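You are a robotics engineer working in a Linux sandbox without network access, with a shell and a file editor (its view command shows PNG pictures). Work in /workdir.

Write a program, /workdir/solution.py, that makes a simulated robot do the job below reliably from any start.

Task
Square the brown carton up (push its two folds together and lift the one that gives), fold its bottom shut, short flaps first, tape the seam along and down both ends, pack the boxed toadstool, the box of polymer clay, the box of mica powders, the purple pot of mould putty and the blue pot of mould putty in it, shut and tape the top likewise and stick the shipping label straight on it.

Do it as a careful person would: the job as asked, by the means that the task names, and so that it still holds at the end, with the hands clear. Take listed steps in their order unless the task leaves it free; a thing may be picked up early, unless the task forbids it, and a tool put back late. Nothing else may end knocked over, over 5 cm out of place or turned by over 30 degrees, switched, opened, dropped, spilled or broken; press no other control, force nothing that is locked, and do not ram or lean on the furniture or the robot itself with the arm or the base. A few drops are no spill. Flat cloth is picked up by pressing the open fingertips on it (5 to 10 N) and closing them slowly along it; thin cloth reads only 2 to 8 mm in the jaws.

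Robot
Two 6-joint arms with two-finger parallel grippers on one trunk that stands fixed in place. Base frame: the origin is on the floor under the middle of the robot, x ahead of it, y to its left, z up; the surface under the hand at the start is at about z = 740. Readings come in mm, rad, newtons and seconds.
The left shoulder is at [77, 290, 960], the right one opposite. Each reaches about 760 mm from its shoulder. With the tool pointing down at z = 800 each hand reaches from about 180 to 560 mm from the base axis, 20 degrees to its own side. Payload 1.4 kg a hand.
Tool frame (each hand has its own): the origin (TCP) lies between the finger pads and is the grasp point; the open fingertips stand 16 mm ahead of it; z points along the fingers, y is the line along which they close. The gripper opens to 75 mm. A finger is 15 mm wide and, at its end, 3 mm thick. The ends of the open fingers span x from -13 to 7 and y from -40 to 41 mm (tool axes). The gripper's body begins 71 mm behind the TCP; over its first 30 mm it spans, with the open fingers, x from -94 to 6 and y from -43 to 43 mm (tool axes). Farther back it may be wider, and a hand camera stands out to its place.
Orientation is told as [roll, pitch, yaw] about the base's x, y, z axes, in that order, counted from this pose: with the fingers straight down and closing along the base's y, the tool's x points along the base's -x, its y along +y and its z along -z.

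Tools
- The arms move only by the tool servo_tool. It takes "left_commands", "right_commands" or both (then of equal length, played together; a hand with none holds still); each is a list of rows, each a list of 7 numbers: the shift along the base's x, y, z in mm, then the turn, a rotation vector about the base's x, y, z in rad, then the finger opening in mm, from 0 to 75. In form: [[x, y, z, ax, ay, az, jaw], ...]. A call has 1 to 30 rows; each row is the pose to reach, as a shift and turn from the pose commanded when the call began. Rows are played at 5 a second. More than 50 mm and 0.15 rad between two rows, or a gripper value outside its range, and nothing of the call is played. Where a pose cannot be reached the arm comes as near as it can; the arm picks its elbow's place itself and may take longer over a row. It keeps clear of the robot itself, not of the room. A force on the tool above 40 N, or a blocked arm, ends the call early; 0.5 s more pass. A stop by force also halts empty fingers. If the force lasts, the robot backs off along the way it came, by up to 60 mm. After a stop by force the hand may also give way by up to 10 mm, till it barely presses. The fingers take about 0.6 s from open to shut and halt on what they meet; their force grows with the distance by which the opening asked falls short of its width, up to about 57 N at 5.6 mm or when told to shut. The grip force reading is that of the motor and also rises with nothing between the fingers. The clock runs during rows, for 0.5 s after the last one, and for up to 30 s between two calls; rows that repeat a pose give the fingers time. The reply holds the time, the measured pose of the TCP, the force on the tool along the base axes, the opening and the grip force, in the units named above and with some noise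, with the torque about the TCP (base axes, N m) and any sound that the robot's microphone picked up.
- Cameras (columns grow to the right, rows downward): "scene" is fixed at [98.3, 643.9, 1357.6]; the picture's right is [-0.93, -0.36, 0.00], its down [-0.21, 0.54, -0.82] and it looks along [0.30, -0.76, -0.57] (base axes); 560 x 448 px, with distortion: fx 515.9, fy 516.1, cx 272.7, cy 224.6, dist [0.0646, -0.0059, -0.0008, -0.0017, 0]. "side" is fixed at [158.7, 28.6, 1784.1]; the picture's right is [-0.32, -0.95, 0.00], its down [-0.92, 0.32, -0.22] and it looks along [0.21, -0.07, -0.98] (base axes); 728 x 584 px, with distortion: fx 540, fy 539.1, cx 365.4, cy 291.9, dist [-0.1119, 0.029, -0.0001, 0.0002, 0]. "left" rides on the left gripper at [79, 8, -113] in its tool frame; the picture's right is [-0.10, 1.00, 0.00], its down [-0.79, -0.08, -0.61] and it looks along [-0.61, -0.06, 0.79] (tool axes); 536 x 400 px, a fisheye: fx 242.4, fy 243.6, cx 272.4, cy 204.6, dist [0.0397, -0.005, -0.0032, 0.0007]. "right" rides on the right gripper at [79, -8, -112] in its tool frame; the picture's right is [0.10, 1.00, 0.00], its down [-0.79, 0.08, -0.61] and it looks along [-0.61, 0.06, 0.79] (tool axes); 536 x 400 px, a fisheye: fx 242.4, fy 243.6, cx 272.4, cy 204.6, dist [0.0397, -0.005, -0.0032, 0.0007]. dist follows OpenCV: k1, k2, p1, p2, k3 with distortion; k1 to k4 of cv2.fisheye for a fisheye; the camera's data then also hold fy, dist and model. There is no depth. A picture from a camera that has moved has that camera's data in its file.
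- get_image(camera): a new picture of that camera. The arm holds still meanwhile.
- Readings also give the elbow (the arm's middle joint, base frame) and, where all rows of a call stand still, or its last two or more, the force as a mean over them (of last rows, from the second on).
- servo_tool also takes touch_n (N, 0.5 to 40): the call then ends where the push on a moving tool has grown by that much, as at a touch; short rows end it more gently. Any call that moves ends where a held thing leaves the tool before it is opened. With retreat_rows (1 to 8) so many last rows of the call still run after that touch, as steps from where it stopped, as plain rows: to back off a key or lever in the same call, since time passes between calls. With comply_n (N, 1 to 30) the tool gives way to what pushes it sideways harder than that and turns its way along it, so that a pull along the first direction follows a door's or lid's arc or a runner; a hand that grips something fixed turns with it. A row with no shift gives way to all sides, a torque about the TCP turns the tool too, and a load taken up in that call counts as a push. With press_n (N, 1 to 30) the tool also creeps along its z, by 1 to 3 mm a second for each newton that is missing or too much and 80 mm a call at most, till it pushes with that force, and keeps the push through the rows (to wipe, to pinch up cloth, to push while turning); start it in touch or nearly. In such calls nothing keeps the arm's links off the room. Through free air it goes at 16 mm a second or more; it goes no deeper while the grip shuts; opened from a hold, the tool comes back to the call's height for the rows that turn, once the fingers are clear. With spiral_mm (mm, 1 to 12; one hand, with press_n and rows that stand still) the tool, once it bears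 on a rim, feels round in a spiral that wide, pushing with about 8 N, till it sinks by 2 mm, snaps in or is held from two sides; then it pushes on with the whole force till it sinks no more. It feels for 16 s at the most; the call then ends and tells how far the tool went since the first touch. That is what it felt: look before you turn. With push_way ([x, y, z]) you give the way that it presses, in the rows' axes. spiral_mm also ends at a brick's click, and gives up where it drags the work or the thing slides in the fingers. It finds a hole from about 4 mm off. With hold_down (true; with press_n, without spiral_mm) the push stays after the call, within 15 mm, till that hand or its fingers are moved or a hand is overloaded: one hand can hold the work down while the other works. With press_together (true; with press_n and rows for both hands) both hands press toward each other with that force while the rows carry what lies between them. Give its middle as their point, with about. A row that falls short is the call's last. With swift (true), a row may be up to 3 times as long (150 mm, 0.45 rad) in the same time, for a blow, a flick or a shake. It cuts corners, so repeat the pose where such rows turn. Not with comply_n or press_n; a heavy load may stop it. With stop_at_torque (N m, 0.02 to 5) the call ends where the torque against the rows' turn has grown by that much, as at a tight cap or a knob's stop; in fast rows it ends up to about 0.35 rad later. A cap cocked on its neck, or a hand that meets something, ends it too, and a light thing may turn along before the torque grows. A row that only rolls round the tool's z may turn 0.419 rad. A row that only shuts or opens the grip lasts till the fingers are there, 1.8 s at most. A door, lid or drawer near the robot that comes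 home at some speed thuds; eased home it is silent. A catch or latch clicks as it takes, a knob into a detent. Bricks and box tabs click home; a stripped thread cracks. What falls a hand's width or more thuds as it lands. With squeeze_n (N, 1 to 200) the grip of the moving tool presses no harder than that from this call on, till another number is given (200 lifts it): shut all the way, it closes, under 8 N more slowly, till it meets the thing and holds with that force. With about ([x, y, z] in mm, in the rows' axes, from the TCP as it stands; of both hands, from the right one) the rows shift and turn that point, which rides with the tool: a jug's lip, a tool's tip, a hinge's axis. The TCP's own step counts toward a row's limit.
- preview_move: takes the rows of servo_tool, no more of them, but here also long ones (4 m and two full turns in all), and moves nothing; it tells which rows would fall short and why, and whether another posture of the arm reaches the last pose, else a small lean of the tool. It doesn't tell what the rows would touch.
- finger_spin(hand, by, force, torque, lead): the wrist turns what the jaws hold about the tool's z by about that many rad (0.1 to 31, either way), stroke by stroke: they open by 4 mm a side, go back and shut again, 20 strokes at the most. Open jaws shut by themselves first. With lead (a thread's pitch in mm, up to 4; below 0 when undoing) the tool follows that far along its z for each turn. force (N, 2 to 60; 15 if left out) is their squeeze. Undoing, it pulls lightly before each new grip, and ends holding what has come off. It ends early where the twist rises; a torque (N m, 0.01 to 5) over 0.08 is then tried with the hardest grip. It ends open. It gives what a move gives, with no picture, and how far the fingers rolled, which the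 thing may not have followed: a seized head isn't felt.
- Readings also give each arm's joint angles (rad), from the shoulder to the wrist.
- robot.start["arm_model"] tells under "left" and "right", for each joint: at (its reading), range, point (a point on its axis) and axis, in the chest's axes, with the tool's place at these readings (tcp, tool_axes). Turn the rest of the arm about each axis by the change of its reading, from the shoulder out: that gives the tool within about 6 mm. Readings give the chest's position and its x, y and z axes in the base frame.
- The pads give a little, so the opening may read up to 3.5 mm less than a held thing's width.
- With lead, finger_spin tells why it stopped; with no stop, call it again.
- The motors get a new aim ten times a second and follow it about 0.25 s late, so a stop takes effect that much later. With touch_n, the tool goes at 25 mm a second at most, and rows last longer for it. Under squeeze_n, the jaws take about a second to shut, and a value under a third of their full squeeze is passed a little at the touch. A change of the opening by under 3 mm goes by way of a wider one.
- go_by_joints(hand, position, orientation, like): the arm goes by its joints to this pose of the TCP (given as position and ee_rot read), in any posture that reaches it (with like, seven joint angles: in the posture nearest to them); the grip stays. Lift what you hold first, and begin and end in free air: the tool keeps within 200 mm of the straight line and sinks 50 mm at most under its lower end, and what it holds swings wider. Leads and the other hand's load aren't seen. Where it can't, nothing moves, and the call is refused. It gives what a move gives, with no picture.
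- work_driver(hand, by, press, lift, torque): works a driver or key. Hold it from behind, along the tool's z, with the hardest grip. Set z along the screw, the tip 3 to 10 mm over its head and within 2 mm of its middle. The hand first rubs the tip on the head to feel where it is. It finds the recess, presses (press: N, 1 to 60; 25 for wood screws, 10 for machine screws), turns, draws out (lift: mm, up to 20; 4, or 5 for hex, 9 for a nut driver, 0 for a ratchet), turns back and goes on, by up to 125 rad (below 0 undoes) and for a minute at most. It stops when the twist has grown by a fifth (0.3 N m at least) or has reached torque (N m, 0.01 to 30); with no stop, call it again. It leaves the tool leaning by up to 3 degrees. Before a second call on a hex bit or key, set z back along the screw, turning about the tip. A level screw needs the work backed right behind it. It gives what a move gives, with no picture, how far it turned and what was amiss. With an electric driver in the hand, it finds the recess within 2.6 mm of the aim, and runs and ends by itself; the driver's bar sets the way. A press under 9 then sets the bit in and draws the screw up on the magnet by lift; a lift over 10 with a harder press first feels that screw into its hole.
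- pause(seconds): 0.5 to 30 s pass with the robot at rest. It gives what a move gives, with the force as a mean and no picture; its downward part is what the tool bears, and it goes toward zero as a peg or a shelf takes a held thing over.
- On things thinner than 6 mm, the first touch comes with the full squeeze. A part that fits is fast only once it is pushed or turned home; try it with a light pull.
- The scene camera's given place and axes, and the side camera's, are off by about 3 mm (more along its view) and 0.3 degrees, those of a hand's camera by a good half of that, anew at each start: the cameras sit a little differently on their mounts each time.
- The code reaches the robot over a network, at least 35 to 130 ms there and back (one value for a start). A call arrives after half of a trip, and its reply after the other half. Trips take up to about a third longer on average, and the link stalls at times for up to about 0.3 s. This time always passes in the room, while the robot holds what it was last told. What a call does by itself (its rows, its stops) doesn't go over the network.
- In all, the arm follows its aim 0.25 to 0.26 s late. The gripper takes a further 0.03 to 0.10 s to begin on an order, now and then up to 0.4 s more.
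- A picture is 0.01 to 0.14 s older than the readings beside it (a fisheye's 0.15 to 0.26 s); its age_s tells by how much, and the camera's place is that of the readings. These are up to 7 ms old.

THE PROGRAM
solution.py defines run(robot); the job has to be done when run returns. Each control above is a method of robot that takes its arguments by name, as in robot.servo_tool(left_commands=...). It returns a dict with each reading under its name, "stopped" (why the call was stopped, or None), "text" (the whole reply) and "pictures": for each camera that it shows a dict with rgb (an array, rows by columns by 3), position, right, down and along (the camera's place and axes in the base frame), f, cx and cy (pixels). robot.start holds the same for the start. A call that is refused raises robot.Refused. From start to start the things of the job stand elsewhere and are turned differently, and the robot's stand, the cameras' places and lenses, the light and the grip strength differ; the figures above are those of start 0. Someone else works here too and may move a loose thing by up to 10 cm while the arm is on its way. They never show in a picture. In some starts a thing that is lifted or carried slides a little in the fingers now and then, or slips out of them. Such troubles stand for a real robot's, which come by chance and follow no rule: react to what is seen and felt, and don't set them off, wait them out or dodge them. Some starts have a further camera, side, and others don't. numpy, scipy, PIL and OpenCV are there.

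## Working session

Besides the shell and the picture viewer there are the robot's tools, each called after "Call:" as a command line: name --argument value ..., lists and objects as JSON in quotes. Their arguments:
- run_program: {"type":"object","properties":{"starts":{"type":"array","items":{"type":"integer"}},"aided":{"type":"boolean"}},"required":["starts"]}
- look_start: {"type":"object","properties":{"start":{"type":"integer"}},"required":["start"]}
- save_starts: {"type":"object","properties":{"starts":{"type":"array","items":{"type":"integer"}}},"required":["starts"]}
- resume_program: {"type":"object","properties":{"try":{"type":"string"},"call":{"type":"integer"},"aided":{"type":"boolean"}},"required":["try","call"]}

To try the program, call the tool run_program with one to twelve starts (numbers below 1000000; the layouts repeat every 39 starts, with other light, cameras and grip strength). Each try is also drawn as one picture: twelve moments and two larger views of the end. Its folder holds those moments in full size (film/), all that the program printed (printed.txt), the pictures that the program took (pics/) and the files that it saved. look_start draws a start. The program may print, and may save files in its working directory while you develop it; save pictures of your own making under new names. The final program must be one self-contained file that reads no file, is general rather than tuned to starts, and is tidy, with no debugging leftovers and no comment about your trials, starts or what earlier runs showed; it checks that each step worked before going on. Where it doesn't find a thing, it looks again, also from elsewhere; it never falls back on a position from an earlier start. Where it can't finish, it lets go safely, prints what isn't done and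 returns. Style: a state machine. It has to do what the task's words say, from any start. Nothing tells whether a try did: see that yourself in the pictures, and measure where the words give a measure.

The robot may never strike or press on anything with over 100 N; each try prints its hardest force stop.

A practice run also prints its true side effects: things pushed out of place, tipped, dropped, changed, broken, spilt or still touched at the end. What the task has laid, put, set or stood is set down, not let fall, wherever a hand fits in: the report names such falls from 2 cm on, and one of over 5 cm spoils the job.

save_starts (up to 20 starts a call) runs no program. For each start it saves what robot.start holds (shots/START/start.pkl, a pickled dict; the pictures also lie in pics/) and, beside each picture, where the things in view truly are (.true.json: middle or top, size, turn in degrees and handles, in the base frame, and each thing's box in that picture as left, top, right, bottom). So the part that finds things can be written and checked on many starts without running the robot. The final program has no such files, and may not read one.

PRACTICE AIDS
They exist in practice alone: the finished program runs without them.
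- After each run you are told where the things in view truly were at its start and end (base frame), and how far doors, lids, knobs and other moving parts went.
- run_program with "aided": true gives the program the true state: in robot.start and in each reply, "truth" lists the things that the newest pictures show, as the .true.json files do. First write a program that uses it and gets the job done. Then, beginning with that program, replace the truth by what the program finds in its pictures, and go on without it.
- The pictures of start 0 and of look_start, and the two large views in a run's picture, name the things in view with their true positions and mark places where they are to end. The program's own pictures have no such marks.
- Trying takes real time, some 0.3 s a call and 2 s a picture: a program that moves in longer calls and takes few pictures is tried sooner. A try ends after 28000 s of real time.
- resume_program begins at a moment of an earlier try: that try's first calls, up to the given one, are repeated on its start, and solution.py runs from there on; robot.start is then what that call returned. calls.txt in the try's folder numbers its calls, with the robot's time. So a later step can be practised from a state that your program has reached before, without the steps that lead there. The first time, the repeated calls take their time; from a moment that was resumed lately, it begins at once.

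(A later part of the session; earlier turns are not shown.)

```bash
cd /workdir && sed -n 1,440p src/50_job.py
```

```text
# ---------------------------------------------------------------- the job

# How a hand holds an item: its lean (degrees) about the line of closing, and how far along the item from its middle.
HOLDS = np.array([(lean, shift) for lean in range(-15, 51, 5) for shift in (0, 0.15, 0.3)])
PLAIN_GRIP, TAPING_GRIP = turn(Y, -10) @ DOWN, turn(Y, -27) @ turn(Z, 180) @ DOWN
LABEL_DIP = 47
CREASE_HEIGHTS = [(3.5, 9), (3.5, 10.5), (3.5, 7.5), (5, 9)]
VISITS = {"inspect": 80, "recover": 25, "pack": 25, "fold_short_flap": 14, "survey": 3}
Transfer = namedtuple("Transfer", "score arm take put")


def likeness(choices, R):
    """1 for the same orientation, 0 for a quarter turn away."""
    return (np.einsum("nij,ij->n", choices, R) - 1) / 2


def tour(start, postures, count):
    """So many postures that differ most from each other, in an order that makes a short way."""
    chosen = [start]
    for _ in range(count):
        chosen.append(postures[norm((postures[:, None] - chosen) / (postures.std(0) + 1e-6)).min(1).argmax()])
    q = chosen.pop(0)
    while chosen:
        q = chosen.pop(norm(chosen - q).argmin())
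        yield q


def pushing(force):
    """A waypoint that only changes the push."""
    return None, None, None, force


def jaws(width):
    """Waypoints that give the fingers time to reach an opening."""
    return [(None, None, width)] * 5


def check_grip(arm, name, least, most):
    if not least <= arm.width <= most:
        raise Trouble(f"the {arm.side} hand has no hold of the {name}")


class Job:
    """The state machine. Each state is a method that returns the next one."""

    def __init__(self, robot):
        self.rig = Rig(robot)
        self.left, self.right = self.rig.arms
        self.eyes = Eyes(self.rig)
        self.table = self.leaflet = self.printer = self.carton = self.gun = self.gun_home = self.label = None
        self.items, self.contents, self.slots, self.site = [], {}, None, None
        self.parked, self.taped, self.smoothed, self.visits = False, set(), False, Counter()

    def run(self):
        state = self.survey
        while state:
            self.visits[state.__name__] += 1
            if self.visits[state.__name__] > VISITS.get(state.__name__, 6):
                state = self.give_up
            try:
                state = state()
            except Exception as trouble:
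                print(f"{state.__name__}: {trouble}")
                troubled(self, trouble)  # DEBUG
                state = self.recover
            state = stepped(self, state)  # DEBUG
        print("Not done: " + ", ".join(self.undone()) if self.undone() else "The job is done.")

    def undone(self):
        steps = {"squaring the carton": isinstance(self.carton, Carton),
                 "shutting and taping the bottom": BOTTOM_UP in self.taped,
                 **{f"packing the {item.name}": item.name in self.contents for item in GOODS},
                 "shutting and taping the top": UPRIGHT in self.taped, "sticking the label on": self.smoothed,
                 "putting the tape gun back": not self.gun_home or self.gun.close_to(self.gun_home)}
        return [step for step, done in steps.items() if not done]

    # ------------------------------------------------------------ after a mishap

    def let_go(self):
        """Ends all pushes, frees the hands, and puts back what they carry; only the label stays in the fingers."""
        self.rig.wait(0.5)
        for arm in self.rig.arms:
            arm.rest_where_it_is()
            if isinstance(arm.load.thing, (Gun, Item)) and arm.width < 8:
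                self.note(replace(arm.load.thing, x=arm.p[0], y=arm.p[1]))
                arm.load = Load()
        self.rig.move({arm: jaws(0 if arm.load.thing else min(75, arm.width + 10)) for arm in self.rig.arms})
        for arm in self.rig.arms:
            self.back_off(arm)
        self.rig.resync()
        for arm in self.rig.arms:
            if isinstance(arm.load.thing, (Gun, Item)):
                self.stand_back(self.rig.other(arm))
                self.lay(arm, arm.load.thing)

    def back_off(self, arm):
        """Moves a hand a little, the way that frees it best."""
        ways = unit(np.vstack([Z, -arm.R[:, 2], ANY_WAY[:80, 2] + 0.6 * Z]))
        q = arm.angles(arm.p + ways[:, None] * vec(10, 25, 50)[:, None], arm.R)
        centres, radii = arm.balls(q)
        gap = np.minimum(gaps(centres, radii, self.obstacles()), gaps_between(centres, radii, *self.rig.other(arm).balls()))
        score = np.minimum(gap, 15).sum(-1) + 300 * np.minimum(arm.slack(q), 0)
        self.rig.move({arm: [(arm.p + 50 * ways[score.sum(-1).argmax()],)]}, speed=50)

    def recover(self):
        """Lets go and finds everything anew."""
        self.let_go()
        if not self.slots:
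            return self.survey
        self.carton = self.find(self.carton)
        views = self.eyes.look(*self.rig.arms)
        for thing in (self.gun, *self.items):
            found = self.see(thing, views) or self.find(thing)
            self.parked = self.parked and (thing is not self.gun or found.close_to(thing))
            self.note(found)
        return self.inspect

    def give_up(self):
        for step in (self.let_go, self.return_gun, self.finish):
            with suppress(Exception):
                if self.slots:
                    step()

    def finish(self):
        self.stand_back(*self.rig.arms)

    # ------------------------------------------------------------ planning

    def things(self, but=None):
        """What stands on the table besides the carton."""
        absent = None, but, self.left.load.thing, self.right.load.thing
        return [thing for thing in (self.leaflet, self.printer, self.gun, *self.items) if thing not in absent]

    def note(self, thing):
        """Keeps in mind where the gun or an item is."""
        if isinstance(thing, Gun):
            self.gun = thing
            return
        self.items = [item for item in self.items if item.name != thing.name]
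        if thing.level > TABLE:
            self.contents[thing.name] = thing, self.carton
        else:
            self.items.append(thing)

    @property
    def packed(self):
        return [item.riding(carton, self.carton) for item, carton in self.contents.values()]

    def around(self, but=None):
        return [block for thing in self.things(but) for block in thing.blocks()]

    def room(self, but=None):
        """What the arms keep clear of, the carton excepted."""
        return TRUNK + (self.table.blocks() if self.slots else UNEXPLORED) + self.around(but)

    def obstacles(self):
        return self.room() + (self.carton.blocks() if self.carton else [])

    def choose(self, arm, points, choices, jaw, avoid=(), touched=(), others=None, turns=np.eye(3), liking=0, but=None):
        """The tool orientation that leaves most room along a stroke."""
        score = arm.rate(np.reshape(points, (-1, 3)), turns @ choices[:, None], jaw, self.room(but) + list(avoid),
                         touched, others)
        best = (score + liking).argmax()
        rated(arm, score[best], choices[best], points, turns, jaw, self.room(but) + list(avoid), touched)  # DEBUG
        if score[best] < -5:
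            raise Trouble(f"the {arm.side} hand finds no posture for its work")
        return choices[best]

    def go(self, arm, p, R, jaw, speed=220):
        """Takes a hand to a pose through free air; the other arm makes way if it has nothing to do."""
        other, blocks = self.rig.other(arm), self.obstacles()
        goal = arm.angles(p, arm.eased(p, R))
        if arm.slack(goal) < -0.08:
            raise Trouble(f"the {arm.side} hand cannot reach {p.round()}")
        route = arm.route(goal, max(jaw, arm.width), blocks, other.balls())
        if other.idle and (not route or gaps_between(*arm.balls(np.linspace(arm.aim, goal, 6)[1:]), *other.balls()).min() < 50):
            arm.idle = False
            self.go(other, *other.aside, 75)
            route = arm.route(goal, max(jaw, arm.width), blocks, other.balls())
        if not route:
            raise Trouble(f"the {arm.side} arm finds no free way")
        self.rig.follow(arm, route, jaw, speed)

    def vantages(self, arm, target, nearest, farthest):
        """Poses of a hand that have room and show a point from above, and the camera's place for each."""
        arm.steer(TIP)
        points, eyes = self.eyes.vantages(arm, target, nearest, farthest)
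        able = np.flatnonzero(unit(eyes - target)[:, 2] > 0.55)
        score = arm.rate(points[able, None], ANY_WAY[able, None], 75, self.obstacles(), (), self.rig.other(arm).balls())
        able = able[score > np.clip(0.7 * score.max(), 0, 0.4)]
        if not len(able):
            p, R = arm.aside
            return p[None], R[None], p[None]
        return points[able], ANY_WAY[able], eyes[able]

    def stand_back(self, *arms, target=None, swing=0):
        """Takes hands out of the way, to where their cameras see the carton or another thing."""
        target = np.round((target or self.carton).middle / 40 + 0.3 * Z) * 40
        for arm in sorted(arms, key=lambda arm: -arm.sign * arm.p[1]):
            points, axes, eyes = self.vantages(arm, target, 360, 460)
            cost = (norm(eyes - target - turn(Z, -arm.sign * swing) @ vec(-40, 290 * arm.sign, 290))
                    + 60 * norm(arm.angles(points, axes)[:, 4:] - (math.pi / 2, 0)) + self.eyes.hidden(target, eyes))
            best = cost.argmin()
            if norm(arm.p - points[best]) > 1:
                self.go(arm, points[best], axes[best], 0 if arm.load.thing else 75)
            arm.idle = not arm.load.thing

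    def sited(self, carton):
        """The standing carton at a free place that both arms reach, with its length toward the left shoulder."""
        x, y = np.mgrid[240:580:10, -340:40:10].reshape(2, -1)
        c = np.column_stack([x, y, np.full(x.shape, TABLE + 20)])
        to_left, to_right = ((arm.base - c) * vec(1, 1, 0) for arm in self.rig.arms)
        t = unit(to_left)
        a, b = np.mgrid[-1:1:7j, -1:1:7j].reshape(2, -1, 1, 1)
        outline = c + a * 110 * t + b * 92 * np.cross(t, Z)
        free = gaps(outline, 0, self.around() + (self.gun_home.blocks() if self.taped else [])).min(0)
        inside = self.table.margin(outline).min(0)
        cost = (np.hypot(norm(to_left) - 545, 0.5 * (norm(to_right) - 420))
                + 3 * np.maximum(35 - free, 0) + 10 * np.maximum(15 - free, 0) + 10 * np.maximum(12 - inside, 0))
        best = cost.argmin()
        self.site = replace(carton, x=x[best], y=y[best], heading=bearing(t[best]))
        return self.site

    # ------------------------------------------------------------ looking

    def survey(self):
        """Finds everything, and learns from pictures in many postures where the hands truly are."""
        arms = self.rig.arms
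        views = []
        for ahead, aside, lean in ((330, 250, 8), (300, 400, 28)):
            for arm in arms:
                self.go(arm, vec(ahead, arm.sign * aside - 60, 1010), turn(Y, -lean) @ DOWN, 75)
            views += self.eyes.look(*arms)
        table = search(Table(250, 280), views, 200, (0,))
        flat = search(Flat(420, -150, 90), views, 280, range(-30, 31, 4), lambda p: table.margin(p) > 60)
        self.leaflet = Leaflet(*table.at(vec(470, -260, 0))[:2], level=TABLE + 30)
        for arm in arms:
            home = arm.p, arm.R
            postures = arm.angles(*self.vantages(arm, flat.at(arm.sign * 110 * X), 240, 400)[:2])
            for q in tour(arm.aim, postures, 8):
                with suppress(Trouble):
                    self.go(arm, *arm.pose(q), 75, speed=300)
                views += self.eyes.look(arm, fixed=False)
            self.go(arm, *home, 75, speed=300)
        (table, flat), support = fit([table, flat], views, reaches=(30, 20, 12, 6, 3, 2), calibrate=True)
        things = [search(thing, views, reach, turns, table.bears) for thing, reach, turns in (
            (Leaflet(*table.at(vec(505, -260, 0))[:2]), 70, (0,)), (Printer(600, -350), 280, range(-60, 61, 6)),
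            (Gun(420, -400), 280, range(-60, 61, 6)),
            *[(replace(item, x=480, y=100), 300, (0,) if item.round else range(0, 180, 10)) for item in GOODS])]
        things = [locate([thing], views, [table, flat, *[other for other in things if other is not thing]], 0.4)
                  or isinstance(thing, Leaflet) and thing for thing in things]
        if not all(things) or support[:, 0].sum() < 0.5 * support[:, 1].sum():
            raise Trouble("not everything is to be seen")
        things = fit([table, flat, *things], views, reaches=(3, 2), calibrate=True)[0]
        for arm in arms:
            arm.calibrate(self.eyes.cameras[arm.side].error[6:])
        self.table, self.carton, self.leaflet, self.printer, self.gun, *self.items = things
        self.slots = self.plan_slots()
        surveyed(self, views, support)  # DEBUG
        return self.inspect

    def see(self, thing, views, share=0.5, guesses=()):
        """Where a thing is, if the pictures show it about where it is expected."""
        scenery = [other for other in (self.table, self.carton, *self.things(), *self.packed) if other.name != thing.name]
        return locate([thing, *guesses], views, scenery, share)

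    def find(self, thing):
        """Looks for a thing, from several places if need be."""
        for swing, reach in ((0, 170), (35, 300), (-25, 400), (15, 400)):
            self.stand_back(*self.rig.arms, target=thing, swing=swing)
            views = self.eyes.look(*self.rig.arms)
            found = self.see(thing, views, 0.65) or self.see(thing, views, 0.5, [
                search(pose, views, reach, turns, self.table.bears) for pose, turns in thing.postures()])
            if found and norm(found.middle - thing.middle) < 45:
                return found
            thing = found or thing
        raise Trouble(f"the {thing.name} is not to be seen")

    def confirm(self, thing, *arms):
        """A last look at a thing before a hand touches it."""
        found = self.see(thing, self.eyes.look(*arms), 0.45)
        if not found or not found.close_to(thing):
            raise Trouble(f"the {thing.name} has moved")
        return found

    def inspect(self):
        """Looks at the carton, and tells from its condition what comes next."""
        if not self.parked:
            return self.park_gun
        carton = self.carton = self.find(self.carton)
        if carton.roll == LYING and carton.corner < 60:
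            return self.square
        if carton.roll in (LYING, ON_ITS_BACK):
            return self.stand_up
        astray = (norm(carton.origin - self.site.origin) > 45
                  or cos(carton.heading - bearing(self.left.base - carton.origin)) < cos(7))
        if astray and carton.roll not in self.taped and self.visits["place_carton"] < 5:
            return self.place_carton
        if carton.roll == UPRIGHT and self.items:
            flared = self.packed or self.visits["flare_flaps"] > 1 or max(getattr(carton, k) for k in SIDES) < -3
            return self.pack if flared else self.flare_flaps
        if min(carton.far, carton.near) < 76 and not self.label:
            covered = min(carton.far, carton.near) > 25
            return self.fold_long_flaps if covered or min(carton.left, carton.right) > 63 else self.fold_short_flap
        self.carton = carton.shut()
        if carton.roll not in self.taped:
            return self.tape
        if carton.roll == BOTTOM_UP:
            return self.turn_over
        if not self.label:
            return self.lay_label if self.right.load.thing else self.take_label
        return self.return_gun if self.smoothed else self.smooth_label

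    # ------------------------------------------------------------ the carton

    def square(self):
        """Pushes the two folds together, lifts the right one, and bends the walls past square so that they stay.

        The carton only gives if each fold is pushed at the height of its crease. So one finger of each hand stands on
        the table, and the jaws are opened till the tip of the other one is at that height."""
        carton, left, right, move = self.carton, self.left, self.right, self.rig.move
        flat, begin = carton.flattened(), max(2, carton.corner)
        t = flat.axes[:, 0]
        n = np.cross(t, Z)
        far_edge = flat.origin + 127 * n + 10 * Z + np.outer(range(-40, 181, 20), t)
        shift = max((-45 * t + away * n for away in np.linspace(np.clip(375 - flat.x, 0, 70), 0, 8)),
                    key=lambda shift: min(12, gaps(far_edge + shift, 0, self.around()).min()))

        def fold(angle):
            return (-30 - 150 * cos(angle)) * t + (3.5 + 150 * sin(angle)) * Z

        stop = 187 * t + 3.5 * Z
        strokes = {left: np.array([stop + 6 * Z, stop + shift + 15 * Z]),
                   right: np.array([fold(begin) + 6 * Z - 8 * t, fold(60), fold(90), fold(135) + shift])}
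        leans = np.mgrid[20:36:5, 0:41:5].reshape(2, -1).T
        choices = {arm: np.array([turn(t, -back) @ tool_axes(-arm.sign * t * sin(out) - Z * cos(out),
                                                             x=-0.25 * arm.sign * t * (back > 0) - n) for out, back in leans])
                   for arm in strokes}
        c = max((flat.origin + aside * n for aside in (0, -18, 18, -35, 35)), key=lambda c: min(
            0.4, *[arm.rate(c + strokes[arm], choices[arm][:, None], 0, self.room()).max() for arm in strokes]))
        for arm, height in zip(strokes, CREASE_HEIGHTS[(self.visits["square"] - 1) % len(CREASE_HEIGHTS)]):
            R = self.choose(arm, c + strokes[arm], choices[arm], 0, liking=(leans[:, 0] - leans[:, 1]) / 100)
            jaw = max(0, height / abs(R[2, 1]) - 6)
            arm.steer(vec(5 if R[2, 0] < -0.02 else -3, -arm.sign * (jaw / 2 + 3), 16))
            self.go(arm, c + strokes[arm][0] + 50 * Z, R, jaw)
        c = c + self.confirm(carton, left, right).flattened().origin - flat.origin
        first = c + fold(begin)
        move({left: [(c + stop + 8 * Z,)], right: [(first - 8 * t + 8 * Z,)]})
        move({left: [(c + stop - 2 * Z, None, None, -6 * Z), pushing(-6 * Z - 4 * t)],
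              right: [(first - 8 * t, None, None, -3.5 * Z * (begin < 6)),
                      (first + 7 * t, None, None, (8 * t - 3.5 * Z) * (begin < 6))]}, speed=15)
        snap(self, "push")  # DEBUG
        pivot = c + right.pose()[0] - first
        steps = [(a, force if begin < 10 else min(force, 7))
                 for a, force in ((10, 8), (12, 22), (14, 22), (22, 13), (35, 7), (50, 5), (63, 4), (77, 3), (90, 3)) if a > begin]
        for part in filter(None, (steps[:-3], steps[-3:])):
            move({left: [pushing(-6 * Z - 0.85 * force * t) for _, force in part],
                  right: [(pivot + fold(a), None, None, force * t - a / 30 * Z) for a, force in part]}, speed=40)
            snap(self, "up")  # DEBUG
            if (right.p - right.pose()[0]) @ t > 20:
                move({left: [pushing(-3 * Z)], right: [(first - 25 * t + 5 * Z, None, None, NO_PUSH)]}, speed=40)
                raise Trouble("the fold does not give")
        move({left: [(c + stop + 15 * Z, None, None, -2 * t), (c + stop + shift + 15 * Z, None, None, -5 * t), pushing(NO_PUSH)],
              right: [(), (right.p + shift,)]}, speed=40)
        move({left: [(left.p + 20 * t + 50 * Z,), (left.p + 130 * t + 150 * Z,)]})
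        pivot = pivot + shift
        move({right: [(pivot + fold(a), None, None, 2 * t - 3 * Z) for a in range(99, 136, 9)]}, speed=60)
        snap(self, "over")  # DEBUG
        move({right: [(pivot + fold(a), None, None, NO_PUSH) for a in range(120, 79, -10)]
              + [(pivot + fold(80) + 40 * Z - 20 * t,)]}, speed=80)
        self.carton = replace(flat, x=flat.x + shift[0], y=flat.y + shift[1]).opened(80)
        return self.inspect

    def lifts(self, poses):
        """How high the carton has to be raised in each pose to clear what stands around."""
        around = self.around()
        for pose in poses:
            corners = np.concatenate([wall.corners() for wall in pose.walls()])
            points = (corners[:, None] + corners) / 2
            yield next((h for h in range(14, 70, 8) if gaps(points + h * Z, 0, around).min() > 12), 70) * Z

    def stand_up(self):
        """Pinches the upper flap of the end that faces the robot and swings the carton onto its other end."""
        start, arm, move = self.carton, self.left, self.rig.move
        goal = self.sited(replace(start, roll=start.roll + 90))
        poses, bends = start.on_the_way(goal, 7), np.linspace(30, 10, 7)
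        turns = np.array([pose.axes @ turn(X, bend) for pose, bend in zip(poses, bends)])
        turns = turns @ turns[0].T
        pinch = np.array([pose.on_flap(FAR, -bend, 60)[0] + 15 * pose.axes[:, 0] for pose, bend in zip(poses, bends)])
        carried = pinch + list(self.lifts(poses))
        first, normal = start.on_flap(FAR, start.far - 8, 60)[0] + 15 * start.axes[:, 0], start.on_flap(FAR, -30, 0)[1]
        choices = closing_along(normal, 3)
        self.stand_back(self.right)
        arm.steer(PAD)
        R = self.choose(arm, [first, *carried[2:5:2], pinch[-1]], choices[choices[:, :, 2] @ start.up < -0.35], 20,
                        turns=turns[::2])
        self.go(arm, first + 20 * start.up - 30 * R[:, 2], R, 60)
        self.confirm(start, *self.rig.arms)
        move({arm: [(first,), (pinch[0], None, 20)] + jaws(0)}, speed=40)
        check_grip(arm, "flap", 1, 6)
        snap(self, "pinched")  # DEBUG
        move({arm: [(p, B @ R) for p, B in zip(carried, turns)]}, speed=70)
        snap(self, "carried")  # DEBUG
        move({arm: [(pinch[-1] - 4 * Z,), ()] + jaws(50)
              + [(pinch[-1] + 50 * Z,)]}, speed=40)
        self.carton = goal
        return self.inspect

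    def pinch_flap(self, arm, k):
        """Takes hold of an open flap's upper edge, leaning away from the other hand."""
        carton = self.carton
        p, normal = carton.on_flap(k, getattr(carton, k), 60)
        own_side, choices = arm.sign * carton.axes[:, 0], closing_along(normal, 3)
        p, choices = p + 60 * own_side * (k == NEAR), choices[choices[:, 2, 2] < -0.5]
        arm.steer(PAD)
        R = self.choose(arm, [p, p + 45 * Z], choices, 20, [carton.flap(j) for j in SIDES if j != k],
                        liking=-choices[:, :, 2] @ (own_side + 0.3 * Z))
        self.go(arm, p + 45 * Z, R, 55)
        self.confirm(carton, *self.rig.arms)
        self.rig.move({arm: [(p,), ()] + jaws(0)}, speed=50)
        check_grip(arm, "flap", 1, 6)

    def fold_short_flap(self):
        """Bends a short flap in so far that it stays nearly level.

        The other hand keeps the carton square by the opposite flap or, once that is folded, by the near one."""
        carton = self.carton
        arm, holder, k = (self.left, self.right, LEFT) if carton.left < 64 else (self.right, self.left, RIGHT)
        held = RIGHT if k == LEFT and carton.right < 15 else NEAR
        self.stand_back(arm)
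        self.pinch_flap(holder, held)

        def tip(angle):
            bent = carton.sheared(np.interp(angle, (0, 25), (carton.corner, 90)), held).with_flap(k, angle)
            p, normal = bent.on_flap(k, angle, 60 - max(angle, 0) / 25, 6)
            aside = np.interp(angle, (50, 100), (25, 0)) * (held == NEAR)
            return p - aside * bent.across, -normal * np.interp(angle, (0, 20, 136), (0, 2, 5)), bent

        axes = []
        for angle in (136, 75, 30, 0):
```

```bash
cd /workdir && sed -n 441,886p src/50_job.py
```

```text
            p, _, bent = tip(angle)
            axes.insert(0, self.choose(arm, p, ANY_WAY, 0, (), bent.looks(), holder.balls(),
                                       liking=2 * likeness(ANY_WAY, axes[0]) if axes else 0))
        angles = np.linspace(min(getattr(carton, k), 40) - 22, 136, 14)
        axes = Slerp((angles[0], 55, 100, 136), Rotation.from_matrix(axes))(angles).as_matrix()
        points, pushes, bents = zip(*map(tip, angles))
        self.go(arm, points[0], axes[0], 0)
        self.rig.move({arm: [(p, R, None, push) for p, R, push in zip(points, axes, pushes)],
                       holder: [(None, turn(Z, (bent.corner - carton.corner) * (held == RIGHT)) @ holder.R, None,
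                                 push * vec(-0.7, -0.7, 0) - 2 * Z) for bent, push in zip(bents, pushes)]}, speed=50)
        snap(self, "bent")  # DEBUG
        self.rig.move({arm: [(p, R, None, NO_PUSH) for p, R in zip(points, axes)][:5:-1], holder: [pushing(NO_PUSH)]}, speed=70)
        self.carton = tip(76)[2]
        self.stand_back(arm)
        self.rig.move({holder: jaws(50) + [(holder.p + 45 * Z,)]})
        return self.inspect

    def fold_long_flaps(self):
        """Shuts the long flaps over the short ones; ends with the left hand holding both down."""
        carton, left, right, move = self.carton, self.left, self.right, self.rig.move
        top, t, n = carton.frame()

        self.stand_back(left)
        right.steer(TIP)
        if max(carton.far, carton.near) < 25:
            between = top - 32 * carton.across - 13 * Z
            R = self.choose(right, [between, between + 45 * Z], closing_along(carton.side(LEFT)[1], 3), 75,
                            [carton.flap(FAR, a) for a in (0, 20, 40)] + [carton.flap(NEAR)])
            self.go(right, between + 45 * Z, R, 75)
            self.confirm(carton, left)
            move({right: [(between, None, None, -3 * Z)]}, speed=40)
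        snap(self, "pressed")  # DEBUG

        angles = np.linspace(carton.far, 60, 5)
        left.steer(PAD)
        corner = np.array([carton.on_flap(FAR, a, 62)[0] + 93 * t for a in angles])
        turns = np.array([turn(-t, a) for a in angles])
        choices = closing_along(n, 5)
        R = self.choose(left, corner, choices, 6, [carton.flap(NEAR, a) for a in (0, 20, 40, 60)], carton.body(),
                        right.balls(), turns, -0.5 * choices[:, :, 2] @ t)
        self.go(left, corner[0] - 45 * turns[0] @ R[:, 2], turns[0] @ R, 45)
        move({left: [(corner[0],), ()] + jaws(0)}, speed=50)
        check_grip(left, "flap", 1, 6)
        move({left: [(corner[i], turns[i] @ R, None, -(i + 1) * Z) for i in range(1, 5)]}, speed=50)
        if right.push.any():
            move({right: [(right.p + 45 * Z - 10 * n, None, None, NO_PUSH)]})
        snap(self, "far")  # DEBUG

        self.carton = replace(carton, left=88, right=88, far=60)
        hinge = carton.on_flap(FAR, 0, 0)[0]
        left.steer(PAD + left.R.T @ (hinge - left.p))
        plough = ((-112, 58, 0, 0), (-95, 58, 3, 1), (-80, 56, 6, 2), (-60, 53, 6, 3), (-35, 48, 5, 4), (-22, 30, 4, 6),
                  (-20, 15, 2, 8), (-20, 3, 0, 10))
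        way = [(top + out * n + up * Z, None, None, ahead * n - down * Z) for out, up, ahead, down in plough]
        choices = np.array([tool_axes(-Z + lean * n, x=-n) for lean in (0.2, 0.3, 0.4, 0.5)])
        self.go(right, way[0][0], self.choose(right, [w[0] for w in way], choices, 0, liking=-choices[:, :, 2] @ n), 0)
        move({right: way[1:], left: [pushing(-4 * Z - ahead * n) for _, _, ahead, _ in plough[1:]]}, speed=50)
        snap(self, "near")  # DEBUG
        left.steer(PAD)
        eased = carton.on_flap(FAR, 35, 62)[0] + 93 * t
        move({right: [pushing(-13 * Z)], left: [(eased, turn(-t, 35) @ R, None, NO_PUSH), *jaws(20), (eased + 40 * t,)]},
             speed=50)

        self.carton = replace(carton.shut(), far=max(carton.far, 34))
        left.steer(TIP)
        angles = (25, 45, 60, 75, 90)
        way = [carton.on_flap(FAR, a, 66 - a / 8, 5) for a in angles]
        points = np.array([p for p, _ in way]) - 24 * n + 65 * t
        choices = closing_along(n)
        R = self.choose(left, points, choices, 45, (), carton.body(), right.balls(), liking=-choices[:, 2, 2])
        self.go(left, points[0] + 25 * Z, R, 45)
        move({left: [(p, None, None, -normal * (a - 25) / 10) for p, (_, normal), a in zip(points, way, angles)]}, speed=50)
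        move({left: [pushing(-9.5 * Z)], right: [pushing(NO_PUSH), (right.p + 40 * Z - 50 * n - 40 * t,)]})
        self.carton = carton.shut()
        self.stand_back(right)
        self.carton = self.confirm(self.carton, right)
        if min(self.carton.far, self.carton.near) < 78:
            raise Trouble("the long flaps do not lie flat")
        self.carton = self.carton.shut()
        return self.tape

    # ------------------------------------------------------------ carrying

    def take(self, arm, thing, p, R):
        """Grips the gun or an item at a point, from above, and lifts it."""
        point, axes = (p - thing.origin) @ thing.axes, thing.axes.T @ R
        arm.steer(PAD)
        self.go(arm, p + 55 * Z, R, min(75, thing.width + thing.leeway))
        thing = self.confirm(thing, arm)
        self.note(thing)
        self.rig.move({arm: [(thing.at(point), thing.axes @ axes), ()] + jaws(0)}, speed=55)
        check_grip(arm, thing.name, thing.width - 7, thing.width + 7)
        arm.carry(thing, point, axes)
        self.rig.move({arm: [(arm.p + 55 * Z,)]}, speed=60)

    def lay(self, arm, goal, p=None, R=None):
        """Sets down what a hand carries, with the grip at a point or else as it was taken."""
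        move, inside = self.rig.move, goal.level > TABLE
        if p is None:
            p, R = goal.at(arm.load.point), goal.axes @ arm.load.axes
        above = [(p + height * Z, R) for height in ((195, 110, 50) if inside else (55,))]
        arm.steer(PAD)
        self.go(arm, *above[0], 0, speed=150)
        check_grip(arm, goal.name, 8, 75)
        if inside:
            self.confirm(self.carton, self.rig.other(arm))
        for path, speed in ((above, 70), ([(p,), ()], 35)):
            move({arm: path}, speed)
            if arm.pose()[0][2] - arm.p[2] > (45 if speed < 70 and self.visits["recover"] > 2 else 14):
                move({arm: above[::-1]}, 50)
                raise Trouble(f"something is in the way of the {goal.name}")
        snap(self, "put", (arm.side,))  # DEBUG
        arm.load = Load()
        self.note(goal)
        move({arm: jaws(min(75, arm.width + (11 if inside else goal.leeway))) + [(p + 30 * Z,)]}, speed=35)
        move({arm: above[::-1]})

    # ------------------------------------------------------------ the tape gun

    def see_load(self, arm, *arms):
        """Measures how the gun or the label has settled in the fingers; tells whether it is there."""
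        load, arm.load = arm.load, arm.load._replace(balls=Load().balls)
        views = self.eyes.look(*arms)
        (p, R), arm.load = arm.pose(), load
        posture = R @ load.axes.T
        x, y, level = p - posture @ load.point
        held = locate([replace(load.thing, x=x, y=y, heading=0, level=level, posture=posture)], views,
                      [self.table, self.carton], 0.3, level=5, pitch=5, roll=5, x=5, y=5, heading=5)
        if held:
            print("  in hand", held.at(load.point) - p, np.degrees(rotvec(posture.T @ held.axes)))  # DEBUG
            arm.carry(load.thing, (p - held.origin) @ held.axes, held.axes.T @ R)
        return bool(held)

    def park_gun(self):
        """Lays the gun out of the way, turned so that the wrist can take it as taping needs."""
        arm, flat = self.right, self.carton
        arm.steer(PAD)
        places = [Gun(*self.table.at(vec(ahead, -aside, 0))[:2], heading)
                  for ahead in range(80, 320, 20) for aside in (785, 810) for heading in range(0, 91, 5)]
        balls, axes = np.array([gun.at(Gun.balls[:, :3]) for gun in places]), np.array([gun.axes for gun in places])
        strokes = np.array([gun.at(Gun.GRIP + np.outer((0, 55), Z)) for gun in places])
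        score = np.min([gaps(balls, Gun.balls[:, 3], self.around(self.gun) + flat.blocks()).min(-1) / 50,
                        *[arm.rate(strokes, axes[:, None] @ grip, 65, TRUNK + self.around(self.gun)) / 0.6
                          for grip in (PLAIN_GRIP, TAPING_GRIP)]], 0)
        best = (np.minimum(score, 1) - norm(balls - self.gun.at(Gun.balls[:, :3])).mean(-1) / 1000).argmax()
        print("  park %.2f" % score[best], show(self.gun), show(places[best]))  # DEBUG
        self.take(arm, self.gun, self.gun.at(Gun.GRIP), self.gun.axes @ PLAIN_GRIP)
        self.gun_home = self.gun_home or self.gun
        self.lay_gun(places[best])
        self.parked = True
        return self.inspect

    def lay_gun(self, goal):
        self.lay(self.right, goal)
        self.gun = self.confirm(goal, self.right)

    def return_gun(self):
        gun, home = self.gun, self.gun_home
        if home and not gun.close_to(home):
            self.take(self.right, gun, gun.at(Gun.GRIP), gun.axes @ PLAIN_GRIP)
            self.lay_gun(home)
        return self.finish

    def tape(self):
        """Rolls one strip up one end, along the seam and down the other end, while the left hand steadies the carton."""
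        carton, left, right, move = self.carton, self.left, self.right, self.rig.move
        top, t, n = carton.frame()
        self.take(right, self.gun, self.gun.at(Gun.GRIP), self.gun.axes @ TAPING_GRIP)
        move({right: [(right.p + 40 * Z,)]})

        def roller(along, up, ahead=0.0, down=0.0):
            tilt = np.interp(along, (-60, 95, 130, 165), (85, 41, 41, 55))
            nose = -t * cos(tilt) - Z * sin(tilt)
            axes = np.column_stack([nose, np.cross(nose, n), -n])
            return top + along * t + up * Z, axes @ right.load.axes, None, ahead * t - down * Z

        def roll(*steps, speed=30):
            """Tells whether the roller got there and tape was heard to come off the roll."""
            self.rig.heard = ""
            move({right: [roller(*step) for step in steps], left: [pushing(-9.5 * Z - 0.4 * step[2] * t) for step in steps]}, speed)
            snap(self, "roll%d,%d,%d" % tuple(np.array([t, n, Z]) @ (right.pose()[0] - top)))  # DEBUG
            return "rip" in self.rig.heard and norm(right.pose()[0] - right.p) < 18

        def passing(first, last):
            right.steer(PAD + (Gun.ROLLER - right.load.point) @ right.load.axes)
            return all_of(right.balls(right.angles(*roller(along, 13)[:2])) for along in range(first, last + 1, 20))

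        middle, choices = top + 10 * t + 5 * Z, closing_along(n, 3)
        left.steer(TIP)
        R = self.choose(left, [middle, middle + 30 * Z], choices, 45, (), carton.body(), passing(-120, -60), liking=-choices[:, 2, 2])
        if not left.push.any():
            self.go(left, middle + 30 * Z, R, 45)
        move({left: [(middle, R), pushing(-9.5 * Z)]}, speed=40)
        self.go(right, *roller(-150, -60)[:2], 0, speed=150)
        right.steer(PAD)
        if not self.see_load(right, right):
            raise Trouble("the tape gun has slipped")
        right.steer(PAD + (Gun.ROLLER - right.load.point) @ right.load.axes)
        if not roll((-140, -62, 0), (-120, -62, 0), (-117, -62, 5), (-117, -62, 5), (-117, -6, 5, -0.7)):
            move({right: [roller(-165, 0)]}, speed=60)
            raise Trouble("the tape does not take")
        roll((-115, 4, 3, -0.5), (-108, 11, 1.3), (-98, 12, 0.7, 1.5), (-90, 13, 0.7, 6), (-60, 13, 0.7, 6))
        move({left: [pushing(NO_PUSH), (left.p + 30 * Z + 20 * t,)]})
        beside = top + 50 * t + 58 * n + 5 * Z
        R = self.choose(left, beside, ANY_WAY, 0, (), carton.body(), passing(-60, 120), liking=-0.5 * ANY_WAY[:, 2, 2])
        self.go(left, beside + 25 * Z, R, 0)
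        move({left: [(beside,), pushing(-9.5 * Z)]}, speed=50)
        along = roll((10, 13, 0.6, 6), (85, 12, 0.5, 6), (97, 12, 0.5, 5), speed=40)
        roll((102, 11, 0.5, 4), (108, 10, 0.5, 1.5))
        for urge in (0.3, 1, 2, 3):
            roll((118, 4, urge, 0.7), (120, -8, urge, 0.4 + urge / 3))
            if right.pose()[0][2] < top[2] - 3:
                break
        depth = min(right.pose()[0][2] - top[2], -10)
        if roll((118, depth, -1, 1), (118, depth - 6, -5, 1), (118, -62, -5, 0.7)) and along:
            self.taped.add(carton.roll)
        move({right: [roller(124, -62), roller(165, -30), roller(165, 50)], left: [pushing(-9.5 * Z)]}, speed=60)
        move({left: [pushing(NO_PUSH), (left.p + 40 * Z + 30 * n,)]})
        self.lay_gun(self.gun)
        return self.inspect

    def convey(self, goal, *way):
        """Takes the carton between two fingertips on its end walls, and leads them through places (carton, across, up)."""
        start, paths = self.carton, {}
        middles = np.array([carton.origin + across * carton.frame()[2] + up * Z for carton, across, up in way])
        turns = np.array([turn(Z, carton.heading - start.heading) for carton, *_ in way])
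        swept = Block(BROWN, start.origin, (217, 320, 580), turn(Z, start.heading))
        for arm in self.rig.arms:
            outs = arm.sign * turns @ start.axes[:, 0]
            tips = middles + 112 * outs
            arm.steer(TIP)
            R = self.choose(arm, tips, ANY_WAY, 0, turns=turns,
                            liking=arm.rate(tips[:1], ANY_WAY[:, None], 0, (), [swept]) - 0.6 * ANY_WAY[:, 2, 2])
            self.go(arm, tips[0] + 23 * outs[0], R, 0)
            pushes = -4 * outs + len(self.contents) * (0.4 * Z - 0.6 * outs)
            paths[arm] = [(tips[0],), *[(p, M @ R, None, push) for p, M, push in zip(tips, turns, pushes)],
                          (), pushing(NO_PUSH), (tips[-1] + 30 * outs[-1],)]
        self.confirm(start, *self.rig.arms)
        self.rig.move(paths, speed=30)
        self.carton = goal
        return self.inspect

    def place_carton(self):
        """Brings the carton back to where the hands can work on it."""
        start, goal = self.carton, self.sited(self.carton)
        up = start.middle[2] - TABLE + 15
        return self.convey(goal, (start, 0, up), (start, 0, up + 8), (goal, 0, up + 8), (goal, 0, up))

    def turn_over(self):
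        """Lifts the carton from below and beside its middle so that it rolls over, and rolls it upright on the table."""
        start = self.carton
        goal = self.sited(Carton(roll=UPRIGHT, corner=start.corner))
        return self.convey(goal, (start, -35, 85), (start, -25, 110), (start, -10, 135), *[(start, -10, 160)] * 6,
                           (goal, -70, 160), (goal, -70, 136), (goal, -20, 130), (goal, 15, 112), (goal, 25, 88))

    # ------------------------------------------------------------ packing

    def flare_flaps(self):
        """Pulls opposite flaps apart, which makes room for a hand between them."""
        for pair in ((FAR, NEAR), (LEFT, RIGHT)):
            carton, paths, others = self.carton, {}, None
            self.stand_back(self.left)
            for arm, k in zip((self.right, self.left), pair[::-1]):
                arm.steer(TIP)
                aside = 35 * arm.sign * carton.axes[:, 0] * (k in (FAR, NEAR))
                (first, _), (touch, _), (last, out) = (carton.on_flap(k, a, 56, -7) for a in (getattr(carton, k) + 18, getattr(carton, k), -30))
                stroke = np.array([first + 35 * Z, first, last]) + aside
                R = self.choose(arm, stroke, ANY_WAY, 0, (), carton.with_flap(k, -45).looks(), others, liking=-ANY_WAY[:, 2, 2])
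                others = all_of(arm.balls(arm.angles(p, R), 0) for p in stroke)
                self.go(arm, stroke[0], R, 0)
                paths[arm] = [(stroke[1],), (touch + aside,), (stroke[2], None, None, 4 * out), (), (),
                              (stroke[1], None, None, NO_PUSH), (stroke[0],)]
            self.confirm(carton, *self.rig.arms)
            self.rig.move(paths, speed=40)
            self.carton = carton.with_flap(pair[0], -14).with_flap(pair[1], -14)
        return self.inspect

    def plan_slots(self):
        """Places along and across the carton, in the order of packing."""
        clay, toadstool, mica = sorted((item for item in self.items if not item.round), key=lambda item: item.size[0])
        pots = sorted((item for item in self.items if item.round), key=lambda item: norm(item.top - self.right.base))
        return {clay.name: (-66, 33), toadstool.name: (-61, -32), mica.name: (45, -26),
                pots[0].name: (70, 34), pots[1].name: (5, 35)}

    def grips(self, arm, item, taking, but=None):
        """For each of HOLDS on an item, the best pose of a hand and its rating."""
        inside = item.level > TABLE
        blocks = self.carton.looks() + ([b for thing in self.packed for b in thing.blocks()] if inside else self.room(but))
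        offs = (0,) if item.round else (-14, -7, 0, 7, 14) if taking else (-4, 0, 4)
        yaws = [a + b for a in (0, 180) for b in ((0,) if not item.round else range(-20, 21, 5) if inside else range(0, 180, 15))]
        yaw, off, side = np.radians([(item.heading + a, b, c) for a in yaws for b in offs for c in (-15, -8, 0, 8, 15)]).T
        axes = about(2, yaw + off) @ about(0, side) @ about(1, -np.radians(HOLDS[:, :1])) @ DOWN
        points = item.top - 10 * Z + HOLDS[:, 1:, None] * (0 if item.round else item.size[0]) * about(2, yaw)[:, :, 0]
        strokes = points.reshape(-1, 1, 3) + np.outer((0, 35, 70, 110) if inside else (0, 55), Z)
        other = self.rig.other(arm)
        score = arm.rate(strokes, axes.reshape(-1, 1, 3, 3), item.width + (7 if inside else 20), blocks, (),
                         None if inside else [part[-9:] for part in other.balls(other.angles(*other.aside))]).reshape(len(HOLDS), -1)
        score = np.minimum(score + 0.2 * inside, 0.9) - (0.3 if inside else 1) * abs(side) - abs(off)
        best = np.arange(len(HOLDS)), score.argmax(1)
        return score[best], list(zip(points[best], axes[best]))

    def transfer_plan(self, arm, takes, puts):
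        """The best pair of grips to take an item and to set it down; it may be tilted a little in between."""
        tilt, shift = np.moveaxis(abs(HOLDS[:, None] - HOLDS), -1, 0)
        score = (np.minimum.outer(takes[0], puts[0]) + 0.2 * np.add.outer(takes[0], puts[0])) / 1.4 - (tilt / 22) ** 2 - 50 * shift
        i, j = np.unravel_index(score.argmax(), score.shape)
        return Transfer(score[i, j], arm, takes[1][i], puts[1][j])

    def free_spots(self, item, arm):
        """Free places on the table for an item, the handiest for an arm first."""
        x, y = np.mgrid[200:640:15, -380:380:15].reshape(2, -1)
        spots = np.column_stack([x, y, np.full(x.shape, TABLE + 20)])
        free = gaps(spots, 0, self.around(item) + self.carton.blocks())
        good = (free > item.size[0] / 2 + 30) & (self.table.margin(spots) > 45)
        spots, cost = spots[good], (abs(norm((spots - arm.base)[:, :2]) - 400) - 2 * np.minimum(free, 110))[good]
        cost += 3 * np.maximum(norm((spots - self.rig.other(arm).base)[:, :2]) - 580, 0)
        for _ in range(8):
            if len(spots):
                spot = spots[cost.argmin()]
                spots, cost = (part[norm(spots - spot) > 50] for part in (spots, cost))
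                for a in (0,) if item.round else (0, -45, 45, 90):
                    yield replace(item, x=spot[0], y=spot[1], heading=bearing(spot - arm.base) + a)

    def way_in(self, item, slot):
        """Where to put an item next and how: into its slot, or else where a hand can take it anew for that."""
        arms = self.rig.arms
        takes, puts = ({arm: self.grips(arm, thing, thing is item, item) for arm in arms} for thing in (item, slot))
        best = max((self.transfer_plan(arm, takes[arm], puts[arm]) for arm in arms), key=lambda plan: plan.score)
        packer, goal, worth = max(arms, key=lambda arm: puts[arm][0].max()), slot, best.score + 0.25
        for spot in self.free_spots(item, packer):
            if worth > min(0.55, puts[packer][0].max()):
                break
            second = self.transfer_plan(packer, self.grips(packer, spot, True, item), puts[packer])
            for arm in arms:
                if min(second.score, takes[arm][0].max()) > worth:
                    first = self.transfer_plan(arm, takes[arm], self.grips(arm, spot, False, item))
                    if min(first.score, second.score) > worth:
                        best, goal, worth = first, spot, min(first.score, second.score)
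        if worth < -0.5:
            raise Trouble(f"no grip takes the {item.name} into the carton")
        return best, goal

    def pack(self):
        """Puts the next item into its slot, or else to where it can be taken for that."""
        item = next(item for name in self.slots for item in self.items if item.name == name)
        (along, across), (top, t, n) = self.slots[item.name], self.carton.frame()
        x, y, _ = top + along * t + across * n
        plan, goal = self.way_in(item, replace(item, x=x, y=y, heading=self.carton.heading, level=TABLE + 8))
        print(item.name, plan.arm.side, "%.2f" % plan.score, goal.top, plan.take[1][:, 2], plan.put[1][:, 2])  # DEBUG
        self.take(plan.arm, item, *plan.take)
        self.lay(plan.arm, goal, *plan.put)
        self.note(self.see(goal, self.eyes.look(plan.arm), 0.4) or goal)
        return self.inspect

    # ------------------------------------------------------------ the label

    def label_goals(self):
        """The label lengthwise on the far top flap, as the leaflet shows it, either way round."""
        top, _, n = self.carton.frame()
        x, y, level = top + 32 * n + 2 * Z
        return [Label(x, y, self.carton.heading + angle, level) for angle in (180, 0)]

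    def label_hold(self, goal):
        """The pose in which the left hand holds the label down."""
        self.left.steer(TIP)
        n = self.carton.frame()[2]
        p = goal.at(28 * X) + 12 * n
        return p, self.choose(self.left, [p, p + 30 * Z], ANY_WAY, 0, (), self.carton.body(),
                              liking=-ANY_WAY[:, :, 2] @ (0.6 * n + 0.5 * Z))

    def rate_laying(self, goal, points, axes):
        """Rates pinches on the label, given in its frame, for laying it down and sliding off it."""
        strokes = goal.at(points[:, None] + [(30, 0, 100), (0, 0, 6), (-30, 0, 14)])
        axes = goal.axes @ turn(Y, LABEL_DIP) @ axes[:, None]
        holder = self.left.balls(self.left.angles(*self.label_hold(goal)), 0)
        return np.minimum(self.right.rate(strokes[:, :1], axes, 0, self.room()),
                          self.right.rate(strokes[:, 1:], axes, 8, self.room(), self.carton.body(), holder))

    def take_label(self):
        """Pinches the label's free end and peels it off the printer."""
        arm = self.right
        printer = self.printer = self.find(self.printer)
        label = Label(printer.x, printer.y, printer.heading, TABLE + 75)
        yaw, pitch, side = np.mgrid[-75:76:5, 5:30:4, -1:2:2].reshape(3, -1)
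        axes, hanging = (np.array([tool_axes(turn(Z, a) @ turn(Y, b) @ X, y=s * Z) for a, b, s in zip(yaw, slope, side)])
                         for slope in (pitch, 0 * pitch))
        points = np.column_stack([-42 - 3 * abs(sin(yaw)), -14 * sin(yaw), 0 * yaw])
        strokes = label.at(np.stack([points - 45 * axes[:, :, 2] * (1, 1, 0), points, points + 80 * Z], 1))
        arm.steer(TIP)
        score = np.minimum(arm.rate(strokes, label.axes @ axes[:, None], 50, self.room(printer) + self.carton.blocks()),
                           np.max([self.rate_laying(goal, points, hanging) for goal in self.label_goals()], 0))
        best = (np.minimum(score, 0.7) - abs(yaw) / 200 - abs(pitch - 20) / 100).argmax()
        print("  label %.2f" % score[best], yaw[best], pitch[best], side[best])  # DEBUG
        self.stand_back(self.left)
        self.go(arm, strokes[best, 0], label.axes @ axes[best], 50)
        p = strokes[best, 1] + self.confirm(printer, arm).origin - printer.origin
        self.rig.move({arm: [(p,), ()] + jaws(0) + [(p + 90 * Z,)]}, speed=35)
        snap(self, "peeled", ("right", "scene"))  # DEBUG
        arm.carry(label, points[best], hanging[best])
        return self.lay_label

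    def lay_label(self):
        """Lets the label's far end down first, and holds it with a fingertip while the fingers slide off the near end."""
        left, right, move = self.left, self.right, self.rig.move
        right.steer(TIP)
        goal = max(self.label_goals(), key=lambda goal: self.rate_laying(goal, right.load.point[None], right.load.axes[None]))
        u, dipped = goal.axes[:, 0], goal.axes @ turn(Y, LABEL_DIP)
        self.go(right, goal.at(right.load.point) + 30 * u + 105 * Z, dipped @ right.load.axes, 0, speed=150)
        if not self.see_load(right, left, right):
            right.load = Load()
            raise Trouble("the label is not in the fingers")
        end = goal.at(right.load.point * (1, 1, 0)) + 5 * Z
        move({right: [(end + (98 - 98 * cos(a)) * u + 98 * sin(a) * Z, dipped @ right.load.axes)
                      for a in np.linspace(LABEL_DIP, 0, 5)]}, speed=30)
        snap(self, "laid", ("right", "scene"))  # DEBUG
        self.label, right.load = goal, Load()
        p, R = self.label_hold(goal)
        self.go(left, p + 30 * Z, R, 0)
        move({left: [(p + 2 * Z,), pushing(-6 * Z)]}, speed=40)
        move({right: jaws(8) + [(end - 30 * u + 8 * Z,)]}, speed=20)
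        move({left: [pushing(NO_PUSH), (p + 30 * Z,)]})
        snap(self, "out", ("right", "scene"))  # DEBUG
        return self.inspect

    def smooth_label(self):
        """Rubs the label down from its middle to both ends, with two fingertips side by side."""
        label = self.see(self.label, self.eyes.look(*self.rig.arms))
        if not label:
            self.label = None
            raise Trouble("the label is not on the carton")
        self.label, arm, choices = label, self.right, closing_along(label.axes[:, 1], 3)
        arm.steer(TIP)
        ends = label.at(np.outer((50, -50), X) + 2 * Z)
        R = self.choose(arm, ends, choices, 50, (), self.carton.body(), liking=-choices[:, 2, 2])
        self.go(arm, label.at(30 * Z), R, 16)
        for jaw in (16, 52):
            for end in ends:
                rubs = [(p, None, None, -force * Z) for p in np.linspace(ends.mean(0), end, 4) for force in (2.5, 8, 8, 2.5)]
                self.rig.move({arm: [(label.at(15 * Z), None, jaw), *rubs, pushing(NO_PUSH), (end + 15 * Z,)]}, speed=30)
        snap(self, "rubbed")  # DEBUG
        self.smoothed = True
        return self.inspect


def run(robot):
    Job(robot).run()
```

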